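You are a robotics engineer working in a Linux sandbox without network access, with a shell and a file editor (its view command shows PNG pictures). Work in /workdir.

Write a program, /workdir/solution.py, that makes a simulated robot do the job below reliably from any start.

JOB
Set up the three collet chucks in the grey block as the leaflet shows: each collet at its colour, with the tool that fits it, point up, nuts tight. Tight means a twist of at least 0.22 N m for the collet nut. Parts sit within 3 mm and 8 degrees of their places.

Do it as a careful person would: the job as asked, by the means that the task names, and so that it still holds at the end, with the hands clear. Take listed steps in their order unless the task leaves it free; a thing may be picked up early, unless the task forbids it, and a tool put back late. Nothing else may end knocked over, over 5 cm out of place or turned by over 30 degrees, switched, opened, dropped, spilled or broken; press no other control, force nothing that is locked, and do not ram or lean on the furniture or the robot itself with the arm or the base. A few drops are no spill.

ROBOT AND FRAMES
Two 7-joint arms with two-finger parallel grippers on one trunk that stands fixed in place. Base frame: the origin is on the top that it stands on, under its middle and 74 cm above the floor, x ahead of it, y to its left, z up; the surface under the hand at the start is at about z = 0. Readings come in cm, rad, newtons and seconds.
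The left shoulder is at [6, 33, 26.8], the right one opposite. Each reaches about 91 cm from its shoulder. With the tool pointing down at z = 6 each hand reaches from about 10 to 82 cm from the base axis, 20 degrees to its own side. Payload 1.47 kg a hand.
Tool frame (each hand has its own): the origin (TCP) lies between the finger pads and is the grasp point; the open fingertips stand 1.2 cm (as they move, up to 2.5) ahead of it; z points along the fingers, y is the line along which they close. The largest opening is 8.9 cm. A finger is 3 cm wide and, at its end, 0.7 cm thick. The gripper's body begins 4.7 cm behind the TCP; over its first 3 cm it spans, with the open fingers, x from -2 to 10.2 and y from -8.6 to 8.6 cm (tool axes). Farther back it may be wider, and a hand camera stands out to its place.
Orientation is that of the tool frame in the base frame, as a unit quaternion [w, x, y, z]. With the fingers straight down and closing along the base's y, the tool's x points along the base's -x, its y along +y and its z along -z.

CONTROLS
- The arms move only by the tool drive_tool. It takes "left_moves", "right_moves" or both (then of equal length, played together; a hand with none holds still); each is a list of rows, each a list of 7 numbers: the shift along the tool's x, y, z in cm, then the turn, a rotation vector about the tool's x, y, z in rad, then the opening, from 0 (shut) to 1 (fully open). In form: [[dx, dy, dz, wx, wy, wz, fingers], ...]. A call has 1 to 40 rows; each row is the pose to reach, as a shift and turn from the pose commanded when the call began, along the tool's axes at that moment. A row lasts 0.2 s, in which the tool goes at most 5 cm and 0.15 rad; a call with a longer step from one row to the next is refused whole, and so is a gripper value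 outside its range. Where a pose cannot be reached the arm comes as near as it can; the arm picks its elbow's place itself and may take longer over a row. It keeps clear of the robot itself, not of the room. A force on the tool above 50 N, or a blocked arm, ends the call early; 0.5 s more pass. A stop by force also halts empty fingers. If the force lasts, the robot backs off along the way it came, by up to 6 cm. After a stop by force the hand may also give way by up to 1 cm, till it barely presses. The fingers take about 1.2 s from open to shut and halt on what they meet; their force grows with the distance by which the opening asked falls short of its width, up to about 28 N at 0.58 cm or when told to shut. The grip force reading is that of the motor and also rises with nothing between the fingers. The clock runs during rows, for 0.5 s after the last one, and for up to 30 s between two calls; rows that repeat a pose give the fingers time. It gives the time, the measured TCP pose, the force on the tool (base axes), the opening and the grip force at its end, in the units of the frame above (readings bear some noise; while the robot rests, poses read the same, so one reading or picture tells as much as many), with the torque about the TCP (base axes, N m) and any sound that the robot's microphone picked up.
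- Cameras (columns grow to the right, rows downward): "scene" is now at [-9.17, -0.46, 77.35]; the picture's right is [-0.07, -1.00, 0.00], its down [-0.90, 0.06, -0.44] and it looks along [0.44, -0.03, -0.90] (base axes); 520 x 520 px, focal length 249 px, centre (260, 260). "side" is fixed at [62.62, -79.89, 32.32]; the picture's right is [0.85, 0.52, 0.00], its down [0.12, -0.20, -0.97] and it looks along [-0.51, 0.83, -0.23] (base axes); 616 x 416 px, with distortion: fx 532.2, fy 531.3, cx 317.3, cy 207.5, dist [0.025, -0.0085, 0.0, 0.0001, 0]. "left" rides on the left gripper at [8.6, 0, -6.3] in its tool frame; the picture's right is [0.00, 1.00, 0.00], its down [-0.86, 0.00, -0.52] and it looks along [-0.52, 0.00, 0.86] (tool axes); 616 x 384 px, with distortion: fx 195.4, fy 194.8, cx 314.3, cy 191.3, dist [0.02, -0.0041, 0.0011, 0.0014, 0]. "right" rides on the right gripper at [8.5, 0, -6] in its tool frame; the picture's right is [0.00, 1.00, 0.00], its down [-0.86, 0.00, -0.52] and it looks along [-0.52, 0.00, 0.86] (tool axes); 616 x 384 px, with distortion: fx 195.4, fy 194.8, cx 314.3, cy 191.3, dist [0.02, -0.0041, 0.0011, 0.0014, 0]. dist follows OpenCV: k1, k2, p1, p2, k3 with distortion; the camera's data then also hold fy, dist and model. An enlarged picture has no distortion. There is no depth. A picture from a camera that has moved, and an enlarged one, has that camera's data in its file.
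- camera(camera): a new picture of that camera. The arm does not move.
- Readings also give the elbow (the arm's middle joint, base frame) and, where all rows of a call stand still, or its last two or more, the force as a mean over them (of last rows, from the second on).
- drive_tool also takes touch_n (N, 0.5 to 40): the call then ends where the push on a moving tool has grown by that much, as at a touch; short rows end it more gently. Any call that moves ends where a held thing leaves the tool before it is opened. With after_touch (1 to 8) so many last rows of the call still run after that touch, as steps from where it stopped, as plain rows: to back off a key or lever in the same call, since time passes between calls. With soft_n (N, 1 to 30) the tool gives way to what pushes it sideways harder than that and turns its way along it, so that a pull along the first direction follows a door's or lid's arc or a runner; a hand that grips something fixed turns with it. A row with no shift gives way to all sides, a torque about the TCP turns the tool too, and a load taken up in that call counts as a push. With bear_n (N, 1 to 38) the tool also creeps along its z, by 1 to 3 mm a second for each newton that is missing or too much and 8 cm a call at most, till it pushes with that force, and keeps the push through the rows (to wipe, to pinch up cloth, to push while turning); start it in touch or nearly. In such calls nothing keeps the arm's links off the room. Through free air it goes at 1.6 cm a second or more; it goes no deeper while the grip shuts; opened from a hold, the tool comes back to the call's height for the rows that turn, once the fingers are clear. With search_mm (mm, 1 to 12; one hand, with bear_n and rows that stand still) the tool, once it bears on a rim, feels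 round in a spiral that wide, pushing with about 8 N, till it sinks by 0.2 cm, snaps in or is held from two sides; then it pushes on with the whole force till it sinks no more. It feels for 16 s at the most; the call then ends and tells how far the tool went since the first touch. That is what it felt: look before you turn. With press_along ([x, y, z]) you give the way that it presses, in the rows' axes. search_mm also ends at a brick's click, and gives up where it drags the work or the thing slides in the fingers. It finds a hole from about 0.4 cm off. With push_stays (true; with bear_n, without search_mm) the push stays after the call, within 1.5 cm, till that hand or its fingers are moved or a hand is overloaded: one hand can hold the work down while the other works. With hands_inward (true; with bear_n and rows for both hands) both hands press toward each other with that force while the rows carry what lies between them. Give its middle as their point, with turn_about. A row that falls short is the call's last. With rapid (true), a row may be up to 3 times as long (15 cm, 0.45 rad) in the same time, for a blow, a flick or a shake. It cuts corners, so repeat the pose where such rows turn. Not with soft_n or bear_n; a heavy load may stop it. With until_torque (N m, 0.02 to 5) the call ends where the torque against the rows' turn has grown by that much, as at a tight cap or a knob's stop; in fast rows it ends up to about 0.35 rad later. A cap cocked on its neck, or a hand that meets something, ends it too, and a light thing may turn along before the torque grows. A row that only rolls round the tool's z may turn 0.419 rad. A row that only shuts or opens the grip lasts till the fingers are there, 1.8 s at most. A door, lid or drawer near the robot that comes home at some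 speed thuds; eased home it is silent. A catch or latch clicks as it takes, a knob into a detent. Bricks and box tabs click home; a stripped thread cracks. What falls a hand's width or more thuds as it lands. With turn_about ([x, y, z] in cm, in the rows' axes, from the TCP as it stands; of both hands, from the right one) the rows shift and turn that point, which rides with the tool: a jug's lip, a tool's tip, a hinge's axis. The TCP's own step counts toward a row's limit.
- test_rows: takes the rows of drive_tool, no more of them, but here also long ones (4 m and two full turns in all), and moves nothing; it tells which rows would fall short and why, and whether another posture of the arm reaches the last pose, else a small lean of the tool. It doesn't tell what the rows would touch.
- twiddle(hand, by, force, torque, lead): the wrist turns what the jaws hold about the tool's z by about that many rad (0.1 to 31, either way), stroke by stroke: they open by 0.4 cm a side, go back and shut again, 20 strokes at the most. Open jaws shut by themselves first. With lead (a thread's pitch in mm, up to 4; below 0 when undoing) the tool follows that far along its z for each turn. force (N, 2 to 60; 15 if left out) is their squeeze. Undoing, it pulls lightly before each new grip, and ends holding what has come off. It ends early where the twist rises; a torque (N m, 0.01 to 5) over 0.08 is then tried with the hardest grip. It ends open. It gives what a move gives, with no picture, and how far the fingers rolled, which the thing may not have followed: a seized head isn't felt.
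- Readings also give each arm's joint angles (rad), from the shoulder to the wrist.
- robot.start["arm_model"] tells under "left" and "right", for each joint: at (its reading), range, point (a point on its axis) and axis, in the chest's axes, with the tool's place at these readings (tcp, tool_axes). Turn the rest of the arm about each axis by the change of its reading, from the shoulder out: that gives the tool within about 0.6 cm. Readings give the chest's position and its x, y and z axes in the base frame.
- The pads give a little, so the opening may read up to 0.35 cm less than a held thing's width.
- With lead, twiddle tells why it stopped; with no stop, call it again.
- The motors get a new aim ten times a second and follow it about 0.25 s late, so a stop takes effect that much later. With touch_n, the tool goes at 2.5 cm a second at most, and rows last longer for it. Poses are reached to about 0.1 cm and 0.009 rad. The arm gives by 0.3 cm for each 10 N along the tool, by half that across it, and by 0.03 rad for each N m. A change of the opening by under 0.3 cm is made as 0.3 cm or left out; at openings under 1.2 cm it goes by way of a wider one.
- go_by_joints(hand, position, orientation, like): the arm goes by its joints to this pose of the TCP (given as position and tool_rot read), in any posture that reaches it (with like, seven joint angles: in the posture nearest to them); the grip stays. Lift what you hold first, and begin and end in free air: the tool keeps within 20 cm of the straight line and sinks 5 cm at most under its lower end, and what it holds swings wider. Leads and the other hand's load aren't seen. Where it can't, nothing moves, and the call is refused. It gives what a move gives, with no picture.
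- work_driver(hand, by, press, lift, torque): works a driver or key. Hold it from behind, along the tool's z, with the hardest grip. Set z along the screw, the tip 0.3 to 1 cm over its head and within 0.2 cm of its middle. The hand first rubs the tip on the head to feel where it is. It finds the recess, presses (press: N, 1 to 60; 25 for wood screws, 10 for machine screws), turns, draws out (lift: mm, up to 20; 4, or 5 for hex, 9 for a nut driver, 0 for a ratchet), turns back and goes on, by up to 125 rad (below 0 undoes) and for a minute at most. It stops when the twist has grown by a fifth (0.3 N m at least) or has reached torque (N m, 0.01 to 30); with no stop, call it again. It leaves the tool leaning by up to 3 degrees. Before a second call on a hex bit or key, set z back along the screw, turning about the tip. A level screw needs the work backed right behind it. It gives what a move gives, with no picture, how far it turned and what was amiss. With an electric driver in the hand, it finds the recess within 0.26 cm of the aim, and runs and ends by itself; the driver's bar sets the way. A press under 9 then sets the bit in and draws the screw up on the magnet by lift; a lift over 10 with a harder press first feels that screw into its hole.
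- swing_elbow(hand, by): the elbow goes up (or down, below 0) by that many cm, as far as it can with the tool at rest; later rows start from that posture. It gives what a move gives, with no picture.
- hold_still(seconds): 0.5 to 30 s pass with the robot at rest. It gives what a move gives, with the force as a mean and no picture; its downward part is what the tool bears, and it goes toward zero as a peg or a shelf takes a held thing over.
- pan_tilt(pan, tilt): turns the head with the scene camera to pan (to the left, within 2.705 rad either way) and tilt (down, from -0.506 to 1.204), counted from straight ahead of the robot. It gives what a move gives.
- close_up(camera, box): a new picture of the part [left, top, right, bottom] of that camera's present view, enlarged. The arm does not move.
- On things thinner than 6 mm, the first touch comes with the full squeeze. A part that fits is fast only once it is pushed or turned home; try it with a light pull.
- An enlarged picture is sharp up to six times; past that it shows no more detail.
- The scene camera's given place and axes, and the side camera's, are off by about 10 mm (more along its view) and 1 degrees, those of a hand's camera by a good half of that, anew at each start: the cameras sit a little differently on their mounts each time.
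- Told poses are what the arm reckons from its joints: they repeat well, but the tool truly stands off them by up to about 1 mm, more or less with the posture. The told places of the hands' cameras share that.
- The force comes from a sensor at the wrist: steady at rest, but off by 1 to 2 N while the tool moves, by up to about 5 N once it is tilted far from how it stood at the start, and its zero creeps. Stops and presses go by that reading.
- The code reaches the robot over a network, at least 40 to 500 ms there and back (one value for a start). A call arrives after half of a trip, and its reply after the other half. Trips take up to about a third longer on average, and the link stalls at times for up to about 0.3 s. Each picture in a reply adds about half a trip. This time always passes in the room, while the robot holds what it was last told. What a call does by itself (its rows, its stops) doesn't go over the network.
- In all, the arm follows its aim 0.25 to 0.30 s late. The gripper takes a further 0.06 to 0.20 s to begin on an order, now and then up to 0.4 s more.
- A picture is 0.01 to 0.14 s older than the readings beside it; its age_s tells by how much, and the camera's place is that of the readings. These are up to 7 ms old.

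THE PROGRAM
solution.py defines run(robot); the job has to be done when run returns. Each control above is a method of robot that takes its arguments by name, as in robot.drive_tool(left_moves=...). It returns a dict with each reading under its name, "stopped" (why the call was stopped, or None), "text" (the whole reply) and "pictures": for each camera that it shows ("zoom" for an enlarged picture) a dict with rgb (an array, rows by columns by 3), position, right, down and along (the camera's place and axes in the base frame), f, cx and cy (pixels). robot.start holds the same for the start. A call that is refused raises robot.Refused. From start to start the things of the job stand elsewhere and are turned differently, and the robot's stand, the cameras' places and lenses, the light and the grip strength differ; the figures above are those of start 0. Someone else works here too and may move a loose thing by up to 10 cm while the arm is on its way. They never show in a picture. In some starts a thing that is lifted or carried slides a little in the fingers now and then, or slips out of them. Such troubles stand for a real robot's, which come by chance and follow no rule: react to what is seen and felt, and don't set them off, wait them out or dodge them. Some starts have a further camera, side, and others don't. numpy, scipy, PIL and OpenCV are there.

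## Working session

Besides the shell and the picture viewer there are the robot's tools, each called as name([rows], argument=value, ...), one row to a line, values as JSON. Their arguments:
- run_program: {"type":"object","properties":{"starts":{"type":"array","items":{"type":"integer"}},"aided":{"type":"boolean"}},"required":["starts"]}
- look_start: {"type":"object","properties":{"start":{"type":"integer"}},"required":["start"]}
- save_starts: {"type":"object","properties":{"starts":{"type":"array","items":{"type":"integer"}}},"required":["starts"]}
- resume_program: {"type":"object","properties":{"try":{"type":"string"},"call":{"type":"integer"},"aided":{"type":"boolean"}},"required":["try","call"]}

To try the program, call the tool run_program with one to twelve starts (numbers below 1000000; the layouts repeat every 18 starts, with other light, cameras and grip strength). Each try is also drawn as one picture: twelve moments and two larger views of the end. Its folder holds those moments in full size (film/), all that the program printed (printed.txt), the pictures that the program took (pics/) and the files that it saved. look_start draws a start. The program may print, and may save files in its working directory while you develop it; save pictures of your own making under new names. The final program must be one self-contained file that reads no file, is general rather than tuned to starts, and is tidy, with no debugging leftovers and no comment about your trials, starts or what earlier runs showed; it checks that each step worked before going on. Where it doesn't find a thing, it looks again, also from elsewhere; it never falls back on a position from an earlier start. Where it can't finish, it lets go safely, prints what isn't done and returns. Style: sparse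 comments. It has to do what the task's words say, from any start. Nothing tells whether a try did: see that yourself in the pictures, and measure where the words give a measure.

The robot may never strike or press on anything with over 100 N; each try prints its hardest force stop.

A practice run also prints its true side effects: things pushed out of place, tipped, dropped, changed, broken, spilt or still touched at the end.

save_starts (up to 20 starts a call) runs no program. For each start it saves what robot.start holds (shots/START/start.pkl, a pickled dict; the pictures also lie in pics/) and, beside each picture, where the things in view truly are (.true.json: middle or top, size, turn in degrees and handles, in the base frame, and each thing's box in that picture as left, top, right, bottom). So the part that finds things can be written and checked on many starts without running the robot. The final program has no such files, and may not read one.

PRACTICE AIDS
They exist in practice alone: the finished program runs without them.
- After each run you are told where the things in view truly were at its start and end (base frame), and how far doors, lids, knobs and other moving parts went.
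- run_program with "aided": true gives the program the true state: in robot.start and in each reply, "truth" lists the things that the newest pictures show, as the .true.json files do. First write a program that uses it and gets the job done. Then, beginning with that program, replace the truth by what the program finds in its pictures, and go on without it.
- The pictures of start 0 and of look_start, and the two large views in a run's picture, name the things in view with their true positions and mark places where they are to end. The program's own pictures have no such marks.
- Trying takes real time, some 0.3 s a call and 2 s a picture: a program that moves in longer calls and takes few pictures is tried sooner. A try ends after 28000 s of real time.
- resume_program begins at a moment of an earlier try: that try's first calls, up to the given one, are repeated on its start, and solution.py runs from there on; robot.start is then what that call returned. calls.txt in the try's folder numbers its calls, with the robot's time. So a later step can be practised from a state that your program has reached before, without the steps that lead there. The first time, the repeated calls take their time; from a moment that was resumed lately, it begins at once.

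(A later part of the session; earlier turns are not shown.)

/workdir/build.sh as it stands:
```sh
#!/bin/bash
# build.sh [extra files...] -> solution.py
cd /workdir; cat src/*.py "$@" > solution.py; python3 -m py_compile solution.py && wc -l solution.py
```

```bash
cd /workdir; cat src/g_world.py
```

```text
# ---------------------------------------------------------------- keeping track of the things

class Thing:
    """A shape at pose T, known to about error cm. It rests on the table unless it has a holder."""

    def __init__(self, shape, T, error=0.1, holder=None, merit=0.0):
        self.shape, self.T, self.error, self.holder = shape, T, error, holder
        self.merit, self.support = merit, 0.0

    middle = property(lambda self: apply(self.T, self.shape.middle))
    axis = property(lambda self: self.T[:3, 2])
    upright = property(lambda self: self.T[2, 2] > 0.9)

    def solids(self, doubt=1.0):
        return [Solid(self.T @ T, half, min(self.error, doubt)) for T, half in self.shape.bulk]


def stances(shape, view, spot, floor):
    """Groups of poses in which a shape can rest at that height with its key material at that pixel, and their odds."""
    def placed(turn):
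        T = shape.settled(pose(turn=turn), floor) if shape.round else pose(turn=turn)
        anchor = apply(T, shape.anchor)
        return shifted(T, view.at_height(spot, anchor[2]) - anchor)

    if not shape.round:
        yaws = range(0, 180, 6) if shape.key == WOOD else range(-40, 41, 5)
        return [(1, [placed(rot(Z * rad(yaw))) for yaw in yaws])]
    lean = rot(Y * rad(80 if shape is CHUCK else 90))
    groups = [(0.95 if shape is CHUCK else 0.8, [placed(rot(Z * rad(half + yaw)) @ lean) for yaw in range(0, 180, 15)])
              for half in (0, 180)]
    groups.append((0.8 if shape in TOOLS else 1, [placed(rot(Z * rad(yaw))) for yaw in range(0, 180, 15 if shape is CHUCK else 180)]))
    return groups + ([(0.8, [placed(rot(X * np.pi))])] if shape is NUT or shape in COLLETS else [])


class World:
    def __init__(self):
        self.things, self.in_rack, self.fallen = [], list(TOOLS), set()
        self.confirmed, self.earlier, self.doubted, self.last_seen = [], [], [], {}
        self.due = {shape: shape.count for shape in [BLOCK, LEAFLET, CARRIER, RACK, CHUCK, NUT] + COLLETS + TOOLS}

    def every(self, shape):
        return [thing for thing in self.things if thing.shape is shape]

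    def missing(self, shape):
        return len(self.every(shape)) < self.due[shape]

    def expect_in_rack(self, shape, there):
        self.in_rack = [tool for tool in TOOLS if (there if tool is shape else tool in self.in_rack)]

    def forget(self, thing):
        self.things = [t for t in self.things if thing not in (t, t.holder)]
        self.doubted.append(thing)
        self.last_seen[thing.shape] = thing.middle

    def solids(self, *left_out):
        return [solid for thing in self.things if thing not in left_out for solid in thing.solids()]

    @property
    def centre(self):
        """The middle of the work: the grey block, once it has been found."""
        return next((block.T[:3, 3] for block in self.every(BLOCK)), np.array([28.0, -8, 0]))

    def inset(self, points):
        """How far inside the bench's edge the points lie."""
        return ((40.5, 68) - np.abs(points - self.centre - 6 * X)[..., :2]).min(-1)

    def backdrop(self, view, *left_out):
        """The material that each pixel should show without those things."""
        image = np.where(self.inset(view.ground) > 0, TABLE, UNKNOWN).astype(np.uint8)
        things = [thing for thing in self.things if thing not in left_out]
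        for thing in sorted(things, key=lambda t: (t.shape.round, -norm(t.middle - view.T[:3, 3]))):
            if thing.shape in (BLOCK, LEAFLET):
                rim = thing.shape.paint(np.zeros_like(image), view, thing.T, 1)
                image[cv2.dilate(rim, np.ones((7, 7))) > 0] = UNKNOWN if thing.shape is LEAFLET else SLATE
            if thing.shape is not LEAFLET:
                thing.shape.paint(image, view, thing.T)
        image[view.blocked] = UNKNOWN
        return image

    def masks(self, view, thing):
        """What lies behind the thing in this picture, and what hides it."""
        eye = view.T[:3, 3]
        sight = np.linspace(eye, thing.middle, 20)
        hidden = view.covered([s for s in view.robot if s.distance(sight).min() < thing.shape.span + 1]).astype(np.uint8)
        for other in self.things:
            if other is not thing and other.shape.round and norm(other.middle - eye) < norm(thing.middle - eye):
                other.shape.paint(hidden, view, other.T, 1)
        return self.backdrop(view, thing), cv2.dilate(hidden, np.ones((5, 5))) > 0

    def screened(self, thing, eye):
        """The share of a part that the blocks hide from the eye."""
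        points = apply(thing.T, thing.shape.corners[::5])
        points = points[points[:, 2] > sum(self.berth(thing.shape, thing.T))]
        rays = np.linspace(points, points + 15 * unit(eye - points), 16, axis=1)[:, 1:]
        screens = [solid for t in self.things if t.shape in TOPS for solid in t.solids(0)]
        return (clearance(rays, 0, screens) < 0).mean() if thing.shape.round and len(points) else 0.0

    def berth(self, shape, T):
        """The height that a thing there rests on, and how much of its length is sunk in a hole."""
        for stand in self.things if shape.round else []:
            x, y, _ = apply(inverse(stand.T) @ T, shape.middle)
            half_x, half_y, top = TOPS.get(stand.shape, (0, 0, 0))
            if abs(x) < half_x and abs(y) < half_y:
                if T[2, 2] > 0.9 and stand.shape is CARRIER and shape is CHUCK:
                    return 0.6, 4.8
                if T[2, 2] > 0.9 and stand.shape is RACK and shape in TOOLS and np.hypot(x, wrap(y, RACK_PITCH)) < 0.5:
                    return 0.5, 2.5
                return top * (shape in self.fallen), 0.0
        return 0.0, 0.0

    def floors(self, shape, view, spot):
        """The heights that a thing seen at that pixel may rest on; one that has fallen may lie on top of another."""
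        return [0.0] + [TOPS[t.shape][2] for t in self.things if shape in self.fallen and t.shape in TOPS
                        and clearance(view.at_height(spot, TOPS[t.shape][2] + shape.span)[None], 0, t.solids(), 9) < 2 * shape.span]

    def refine(self, thing, view, reach):
        """Fits a resting thing's pose to the picture's edges. Gives the share of its outline that they bear out."""
        shape, start, middle = thing.shape, thing.T, thing.middle
        lying = abs(start[2, 2]) < 0.9
        floor, sunk = self.berth(shape, start)
        across = unit(np.cross(Z, thing.axis))

        def moved(p):
            T = shifted(turned(turned(start, thing.axis * p[4], middle), Z * p[2] + across * p[3], middle), (p[0], p[1], 0))
            return shape.settled(T, floor) if shape.round else T

        spread = (1, 1, 0.2 * (lying or shape is CHUCK or not shape.round), *[0.15 * (lying and shape is CHUCK)] * 2)
        shown = LYING_CHUCK if lying and shape is CHUCK else shape.cut(sunk)
        p, support = fit(view, shown, moved, spread, reach, self.masks(view, thing))
        thing.T = point_forward(view, shape, moved(p)) if lying and shape in TOOLS else moved(p)
        for other in self.things:
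            if other.holder is thing:
                other.T = thing.T @ inverse(start) @ other.T
        return support

    def register(self, view):
        """Makes a picture and the grey block agree; the less certain one gives way more."""
        for block in self.every(BLOCK):
            known, error = block.T, view.error_at(block.middle)
            if view.inside(view.project(block.middle)) and self.refine(block, view, 0.3 + error + block.error) > 0.5:
                weight = block.error ** 2 / (block.error ** 2 + error ** 2)
                turn, eye = swing(known[:3, 0], block.T[:3, 0]), view.T[:3, 3]
                known = turned(shifted(known, weight * (block.T - known)[:3, 3]), weight * turn, block.middle)
                block.error = min(block.error, max(0.8 * error, np.sqrt(weight) * error))
                view.T = turned(view.T, swing(unit(block.middle - eye), unit(apply(known, BLOCK.middle) - eye)), eye)
            block.T = known

    def observe(self, view):
        """Brings what is known up to date with a picture. Things seen better than before are found afresh."""
        self.register(view)
        self.confirmed, self.earlier = [], []
        for thing in [t for t in self.things if not t.holder and t.shape is not BLOCK]:
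            if not view.inside(view.project(thing.middle), -view.scale(thing.middle) * thing.shape.span / 2):
                continue
            error = view.error_at(thing.middle)
            match = Evidence(view, self.backdrop(view, thing)).match(thing.shape, [thing.T], 0.3 + error + thing.error)
            if match.seen > (0.45 if thing.shape is LEAFLET else 0.85) and self.screened(thing, view.T[:3, 3]) < 0.5:
                if match.share < 0.15 and match.bare > 0.5 or match.share < -0.05:
                    self.things.remove(thing)
                    self.last_seen[thing.shape] = thing.middle
                elif match.share < 0.3 or error < 0.8 * thing.error or norm(match.T - thing.T) > 0.5 + error + thing.error:
                    self.things.remove(thing)
                    self.earlier.append(thing)
                else:
                    self.confirmed.append(thing)
        for shapes in ([BLOCK], [LEAFLET], [CARRIER, RACK], [NUT, CHUCK, TOOLS[2]], *([s] for s in COLLETS + TOOLS[:2])):
            self.discover(view, shapes)
            for thing in [t for t in self.earlier if t.shape in shapes]:
                if self.missing(thing.shape) and all(norm(t.middle - thing.middle) > thing.shape.radius
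                                                     for t in self.things if t.shape in shapes):
                    self.things.append(thing)
            if RACK in shapes:
                self.stock_rack(view)

    def stock_rack(self, view):
        """Puts the tools that have not been taken yet in the drill block's holes."""
        rack = next((thing for thing in self.confirmed if thing.shape is RACK), None)
        if not rack or not self.in_rack:
            return
        holes = [rack.T @ pose((0, k * RACK_PITCH, 0.5)) for k in (-1, 0, 1)]
        earlier = [thing for thing in self.things if thing.shape in self.in_rack]
        self.things = [thing for thing in self.things if thing not in earlier]
        evidence = Evidence(view, self.backdrop(view))
        shares = {shape: np.array([evidence.match(shape, [T], 0.2).share for T in holes]) for shape in self.in_rack + [BORE]}
        for tool in earlier:
            shares[tool.shape] += [0.6 * tool.merit * (norm((tool.T - T)[:3, 3]) < 2) for T in holes]
        order = max(itertools.permutations(range(3)),
                    key=lambda holes: sum(shares[shape][k] for shape, k in zip(self.in_rack + [BORE] * 2, holes)))
        for shape, k in zip(self.in_rack, order):
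            if shape in self.fallen and shares[BORE][k] > max(0.3, shares[shape][k]):
                self.expect_in_rack(shape, False)
            else:
                self.things.append(Thing(shape, holes[k], rack.error, rack, shares[shape][k]))

    def discover(self, view, shapes):
        """Adds the things of these shapes (with one key material) that the picture shows and that were not expected."""
        missing = [s for s in shapes if self.missing(s) and s not in self.in_rack]
        shapes = [s for s in shapes if s in missing or self.due[s] and s not in TOOLS + [BLOCK, LEAFLET]]
        if not shapes:
            return
        evidence = Evidence(view, self.backdrop(view))
        for spot in evidence.spots(shapes[0], 4 + 3 * len(shapes), 0.07 if missing else 0.3):
            thing = self.explain(view, evidence, shapes, spot)
            if thing and sum(t.shape is thing.shape and norm(t.middle - thing.middle) < 2.5 for t in self.doubted) < 2:
                if not self.missing(thing.shape):
                    stale = [t for t in self.every(thing.shape) if t not in self.confirmed and not t.holder]
                    if not stale or thing.support < 0.7:
                        continue
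                    self.things.remove(min(stale, key=lambda t: norm(t.middle - thing.middle)))
                self.things.append(thing)
                self.confirmed.append(thing)
                evidence = Evidence(view, self.backdrop(view))

    def has_room(self, thing):
        """Tells whether a thing can be there, given those that are sure; chucks and tools may stand in their stands."""
        def nested(a, b):
            return a.upright and (a.shape is CHUCK and b.shape is CARRIER or a.shape in self.in_rack and b.shape is RACK)

        sure = [t for t in self.things if t in self.confirmed or t.holder or t.shape in (BLOCK, LEAFLET)]
        solids = [solid for t in sure if not (nested(t, thing) or nested(thing, t)) for solid in t.solids(0)]
        return clearance(thing.middle + np.outer((-0.3, 0, 0.3), thing.axis * thing.shape.length), 0, solids) > 0

    def explain(self, view, evidence, shapes, spot):
        """The thing that best accounts for what the picture shows at that spot, if any does."""
        matches = []
        for shape in shapes:
            again = [(1.05, [t.T]) for t in self.earlier if t.shape is shape
                     and norm(view.project(apply(t.T, shape.anchor)) - spot) < 0.5 * shape.span * view.scale(t.middle)]
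            for odds, poses in sum((stances(shape, view, spot, floor) for floor in self.floors(shape, view, spot)), again):
                match = evidence.match(shape, poses, 0.3 * shape.span + 0.4 * np.ptp(shape.keyed, axis=0).max())
                if match.share > 0.1:
                    T = shape.settled(match.T, self.berth(shape, match.T)[0]) if shape.round else match.T
                    match = evidence.match(shape, [T], 0.15 * shape.span)
                    if match.share > 0.25 and match.seen > (0.25 if shape is LEAFLET else 0.75):
                        matches.append((odds, match))
        best, top = None, max([odds * match.gain for odds, match in matches], default=0)
        for odds, match in matches:
            if odds * match.gain < 0.65 * top:
                continue
            shape = match.shape
            thing = Thing(shape, match.T, view.error_at(apply(match.T, shape.middle)) + 0.5 * (1 - match.seen))
            thing.support = self.refine(thing, view, 0.12 * shape.span)
            thing.merit = odds * match.gain * thing.support
            least = 0.45 if shape.round else 0.35 if shape is LEAFLET else 0.57
            plain = thing.support > least and thing.support + min(match.share, 0.8) - match.clutter > 0.8
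            possible = self.has_room(thing) and self.screened(thing, view.T[:3, 3]) < 0.6
            if plain and possible and (best is None or thing.merit > best.merit):
                best = thing
        return best
```

```bash
cd /workdir; sleep 420; cat /tmp/fa.txt /tmp/fb.txt | cut -c1-170; ./build.sh; awk 'length>125' solution.py | wc -l;  awk 'length>120' solution.py | wc -l; python3 -m pyflakes solution.py 2>&1 | head
```

```text
layout 0 23s calls 150 sim 708s undone 0

layout 1 20s calls 157 sim 737s undone 0

layout 2 29s calls 150 sim 706s undone 0

layout 3 90s calls 161 sim 730s undone 0
== pick yellow yellow collet | !! go approach right FAILED 10
== pick yellow yellow collet | !! go approach left FAILED 10
== pick yellow yellow collet | !! go approach right [ 15.4 -42.8   3.3] yaw -135 pitch 50 cost 6.8 J6 1.5
layout 4 43s calls 167 sim 749s undone 0

layout 5 17s calls 158 sim 721s undone 0

layout 6 49s calls 156 sim 722s undone 0
== pick red chuck | !! go approach right [16.3 23.4  4.2] yaw -103 pitch -22 cost 4.3 J6 1.6
layout 7 29s calls 162 sim 751s undone 0
== pick red red collet | !! go approach left FAILED 206
== pick red red collet | !! go approach right FAILED 206
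== pick red red collet | !! go approach left [  7.6 -22.9   4.2] yaw -105 pitch -30 cost 6.2 J6 0.2
layout 8 20s calls 154 sim 726s undone 0

layout 9 23s calls 154 sim 733s undone 0
== pick yellow chuck | !! go approach right FAILED 261
layout 10 21s calls 152 sim 719s undone 0

layout 11 32s calls 166 sim 751s undone 0
== pick blue chuck | !! go approach right FAILED 39
== pick blue chuck | !! go approach left [15.9 23.8  4.2] yaw -12 pitch -21 cost 4.4 J6 -1.1
layout 12 21s calls 155 sim 729s undone 0

layout 13 22s calls 150 sim 727s undone 0

layout 14 26s calls 161 sim 729s undone 0

layout 15 19s calls 154 sim 721s undone 0

layout 16 26s calls 168 sim 786s undone 0
== pick red chuck | !! go approach right FAILED 6
== pick red chuck | !! go approach left FAILED 6
== pick blue chuck | !! go approach left FAILED 4
== pick blue chuck | !! go approach right FAILED 4
== pick yellow chuck | !! go approach left FAILED 4
== pick yellow chuck | !! go approach right FAILED 4
== pick yellow chuck | !! go approach right [26.8  5.3  3.8] yaw -69 pitch 0 cost 4.1 J6 0.9
== pick yellow chuck | !! go insert right FAILED 24
layout 17 22s calls 151 sim 729s undone 0

2102 solution.py
28
57
python3.13: No module named pyflakes
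```

```bash
cd /workdir; cat ed.py; awk 'length>120{print FILENAME":"FNR": "$0}' src/*.py
```

```text
def sub(f,a,b,n=1):
    f=f if '/' in f or f.endswith('.py') else [x for x in __import__('glob').glob('/workdir/src/*.py') if x.split('/')[-1].startswith(f)][0]
    s=open(f).read(); assert s.count(a)>=1,(f,a); assert n==0 or s.count(a)==n,(f,a,s.count(a)); open(f,'w').write(s.replace(a,b))
def cut(f,a,b,new):
    f=f if '/' in f or f.endswith('.py') else [x for x in __import__('glob').glob('/workdir/src/*.py') if x.split('/')[-1].startswith(f)][0]
    s=open(f).read(); i=s.index(a); j=s.index(b,i+1) if b else len(s); open(f,'w').write(s[:i]+new+s[j:])
src/c_hand.py:7: Plan = namedtuple("Plan", "cost route way q")  # way: the poses that lead to the route (None: by joints); q: the posture there
src/c_hand.py:11:     """Tool poses to follow with the fingers that wide, the cost of choosing them, and whatever the caller wants back."""
src/c_hand.py:104:         level += np.maximum(0, min(a[2], b[2]) + rise - level) * np.minimum(1, (8 if steep else 3) * np.minimum(t, 1 - t))
src/c_hand.py:135:                 cost += route.cost + self.posture_cost(Q[k, None, len(path):])[0] + 0.1 * np.abs(np.diff(transit, axis=0)).sum()
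src/c_hand.py:164:             return np.min([self.gap(T) - 1.5, self.self_gap(T, self.stance.width) - 2.2, self.arm_gap(q, self.solids)], 0)
src/c_hand.py:219:                 fresh += self.straight_plans(first) if loaded else self.straight_plans(first[:6]) + self.joint_plans(first)
src/c_hand.py:345:         postures = [q for a, b in zip([self.q] + way, way) for q in np.linspace(a, b, 2 + int(np.abs(b - a)[:6].max() / 1.1))[1:]]
src/d_see.py:85:         super().__init__(tool @ camera.mount, picture["f"], (picture["cx"] - 0.5, picture["cy"] - 0.5), self.rgb.shape[1::-1])
src/d_see.py:114:         return self.covered([Solid(self.tool @ pose((0, side * (pad + 2.2), tip - 5.9)), (1.9, 1.9, 2.3)) for side in (-1, 1)])
src/d_see.py:119:         return 0.008 * max(0, norm(ray) - 10) * norm(ray) / max(1, abs(ray[2])) + 0.6 / self.scale(point) + (not self.camera.calibrated)
src/d_see.py:155:             views.append(self.take(apply(self.hand.T, 1.2 * fingers_shape(width).corners + SPHERE[::4, None] * 0.6).reshape(-1, 3)))
src/e_shapes.py:84:     pieces = [box(SLATE, (-3.82, 3.82), (-13.9, 13.9), (0, 0.4)), box(SLATE, (-3.82, 3.82), (-11.78, 11.78), (0, BLOCK_TOP))]
src/e_shapes.py:88:         pieces += [box(BRIGHT, (-0.67, 0.67), (y + side * 1.77, y + side * 2.72), [BLOCK_TOP + 0.82], Z) for side in (-1, 1)]
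src/e_shapes.py:89:     return Shape("grey block", BLUE, pieces, [(pose((0, 0, 0.3)), (3.82, 13.9, 0.3)), (pose((0, 0, 2.7)), (3.82, 11.8, 2.7)),
src/e_shapes.py:122:     return Shape("fingers", DARK, [box(DARK, (-x, x), (side * (pad + inner), side * (pad + outer)), (tip - back, tip - front))
src/e_shapes.py:131: LEAFLET = Shape("leaflet", PAPER, [(PAPER, np.array([(x, y, z) for x, z in ((-9.65, 0), (4.3, 26.4)) for y in (-21, 21)]), None)],
src/e_shapes.py:134: NUT = Shape("nut", DARK, [lathe(DARK, (0, 1.88), (1.8, 1.87), (2.05, 1.74)), disc(HOLE, 2.05, 0.74), disc(HOLE, 0, 1.4, -1)],
src/f_fit.py:83:         """The share of the outline that lies on edges of the picture; if even, short ends count as much as long sides."""
src/f_fit.py:92:     """The parameters p (expected within spread of zero) for which the pose place(p) puts the outlines on their edges."""
src/f_fit.py:163:     change = np.abs(gaussian_filter1d(light, 3, axis=0, order=1) - gaussian_filter1d(light, 12, axis=0, order=1)).mean(1)
src/f_fit.py:207:         small = cv2.resize(np.maximum(self.gains[shape.key], 0), None, fx=1.5 / blur, fy=1.5 / blur, interpolation=cv2.INTER_AREA)
src/f_fit.py:218:         """The best of the poses, each shifted level by up to reach: its gain (cm2), its share of a full match, itself."""
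src/f_fit.py:249:         seen, bare = ((due * warped(image)[window]).sum() / due.sum() for image in (self.seen, self.gains[TABLE] + self.open))
src/g_world.py:33:     groups.append((0.8 if shape in TOOLS else 1, [placed(rot(Z * rad(yaw))) for yaw in range(0, 180, 15 if shape is CHUCK else 180)]))
src/g_world.py:86:         hidden = view.covered([s for s in view.robot if s.distance(sight).min() < thing.shape.span + 1]).astype(np.uint8)
src/g_world.py:116:                         and clearance(view.at_height(spot, TOPS[t.shape][2] + shape.span)[None], 0, t.solids(), 9) < 2 * shape.span]
src/g_world.py:126:             T = shifted(turned(turned(start, thing.axis * p[4], middle), Z * p[2] + across * p[3], middle), (p[0], p[1], 0))
src/g_world.py:163:                 elif match.share < 0.3 or error < 0.8 * thing.error or norm(match.T - thing.T) > 0.5 + error + thing.error:
src/g_world.py:168:         for shapes in ([BLOCK], [LEAFLET], [CARRIER, RACK], [NUT, CHUCK, TOOLS[2]], *([s] for s in COLLETS + TOOLS[:2])):
src/g_world.py:186:         shares = {shape: np.array([evidence.match(shape, [T], 0.2).share for T in holes]) for shape in self.in_rack + [BORE]}
src/g_world.py:219:             return a.upright and (a.shape is CHUCK and b.shape is CARRIER or a.shape in self.in_rack and b.shape is RACK)
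src/g_world.py:231:             for odds, poses in sum((stances(shape, view, spot, floor) for floor in self.floors(shape, view, spot)), again):
src/h_job.py:109:     for (foot, axis), hold in itertools.product(ends if lying and cramped and shape is not CHUCK else [ends[int(inverted)]],
src/h_job.py:126:                     if hand_gap(np.array([shifted(G, way * k) for k in range(4)]), thing.solids(0), hold.width + 0.5).min() > 0:
src/h_job.py:127:                         routes += [descent(cost + slant + 2 * (PLAY - play), G, hold.width, shape.balls(inverse(G) @ thing.T),
src/h_job.py:145:     for (cost, pull), yaw, pitch in itertools.product(sorted(pulls, key=lambda pull: pull[0])[:8], range(0, 360, 30), (0, 25, 45, 60, -30)):
src/h_job.py:164:     for odds, spread in ((0.8, (0.06, 0.08, 0.006)), (0.08, (0.06, 0.6, 0.006)), (0.08, (0.06, 0.08, 0.15)), (0.04, (0.4, 0.6, 0.25))):
src/h_job.py:168:         options.append((np.log(odds) - (weighted @ observed + np.linalg.slogdet(scatter)[1]) / 2, prior @ model.T @ weighted))
src/h_job.py:204:         return ([f"{part.shape.name} at {socket.name}" for socket in self.sockets for part in socket.parts[socket.filled:]]
src/h_job.py:223:             return (np.maximum(0, 20 - radii(hand)) + np.maximum(0, radii(hand) - 52)).sum() + 4 * (hand is not self.hand)
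src/h_job.py:228:         """The cost of leaving a part at these spots for that hand: too near its base, too far, or at the bench's edge."""
src/h_job.py:235:         routes = [Route(0.05 * (x - 8), [pose((x, side * 68, 32), facing(rad(yaw)))]) for x in (8, 20) for yaw in (0, 180, 90, -90)]
src/h_job.py:422:         hand.hold(thing, shifted(turned(grip, swing(grip[:3, 2], unit(grip[:3, 2] * (1, 0, 1))), centre), -Y * centre[1]))
src/h_job.py:432:             if norm(thing.middle - middle) < 1.5 and norm(turn) < 0.25 and hand_gap(G, self.obstacles(thing), self.hand.width) > -0.1:
src/h_job.py:439:         near_half = Shape("fingers", DARK, [(m, np.maximum(c, (0, -99, -99)), n) for m, c, n in fingers_shape(hand.width).pieces], [None])
src/h_job.py:444:         slips = itertools.product((0, 0.45, 0.9, 1.35, -0.45), (0, *np.outer((0.1, 0.2, 0.33, 0.5, 0.7), (1, -1)).ravel()))
src/h_job.py:470:         stances = ([(0, 80), (0, -80), (0, 0)] if shape is CHUCK else [(0, 90), (0, -90), (3, 60), (3, -60)] if shape in TOOLS
src/h_job.py:491:             route = hand.go(routes + [descent(9, self.taken_from, hand.width, hand.load)], self.airspace(), self.obstacles())
src/h_job.py:492:             hand.feel(shifted(route.poses[1], -Z) if route else shifted(hand.aim, -Z * hand.aim[2, 3]), step=0.35, touch=3)
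src/h_job.py:500:         """Routes that bring a part with that grip to its seat; their tags are its spins. A chuck's slots should meet the keys."""
src/h_job.py:502:         return [descent(2.5 * (shape is CHUCK and spin % 180 > 0), self.seat_pose(socket, seat + drop) @ pose(turn=turn) @ inverse(grip),
src/h_job.py:521:                 short = self.lower(socket, G, keyed=part.shape is CHUCK and abs(route.tag[0, 1]) < 0.1 and hand.width < 4)
src/h_job.py:530:         """Feels the held part down to its seat at G. Gives how far above the seat it stays; infinite if it slid off aside."""
src/h_job.py:558:         T, support = fit_pose(view, top, [shifted(seat, Z * z) for z in rises], seat, spread, 0.25, self.world.masks(view, thing), 0.8)
src/h_job.py:566:             view = self.look(top - Z, 21, 6, 50) if k else self.hand.camera.take(np.vstack([around(top - z * Z, 3.2) for z in (0, 3)]))
src/h_job.py:628:         routes = [descent(0, grip_pose(facing(rad(yaw)), seat, Z, hold), hold.width, rise=7.5) for yaw in range(0, 360, 15)]
src/h_job.py:641:                 why = why or hand.call("twiddle", hand=hand.name, by=by, force=25, torque=0.35, lead=1.5 * np.sign(by))["stopped"]
```

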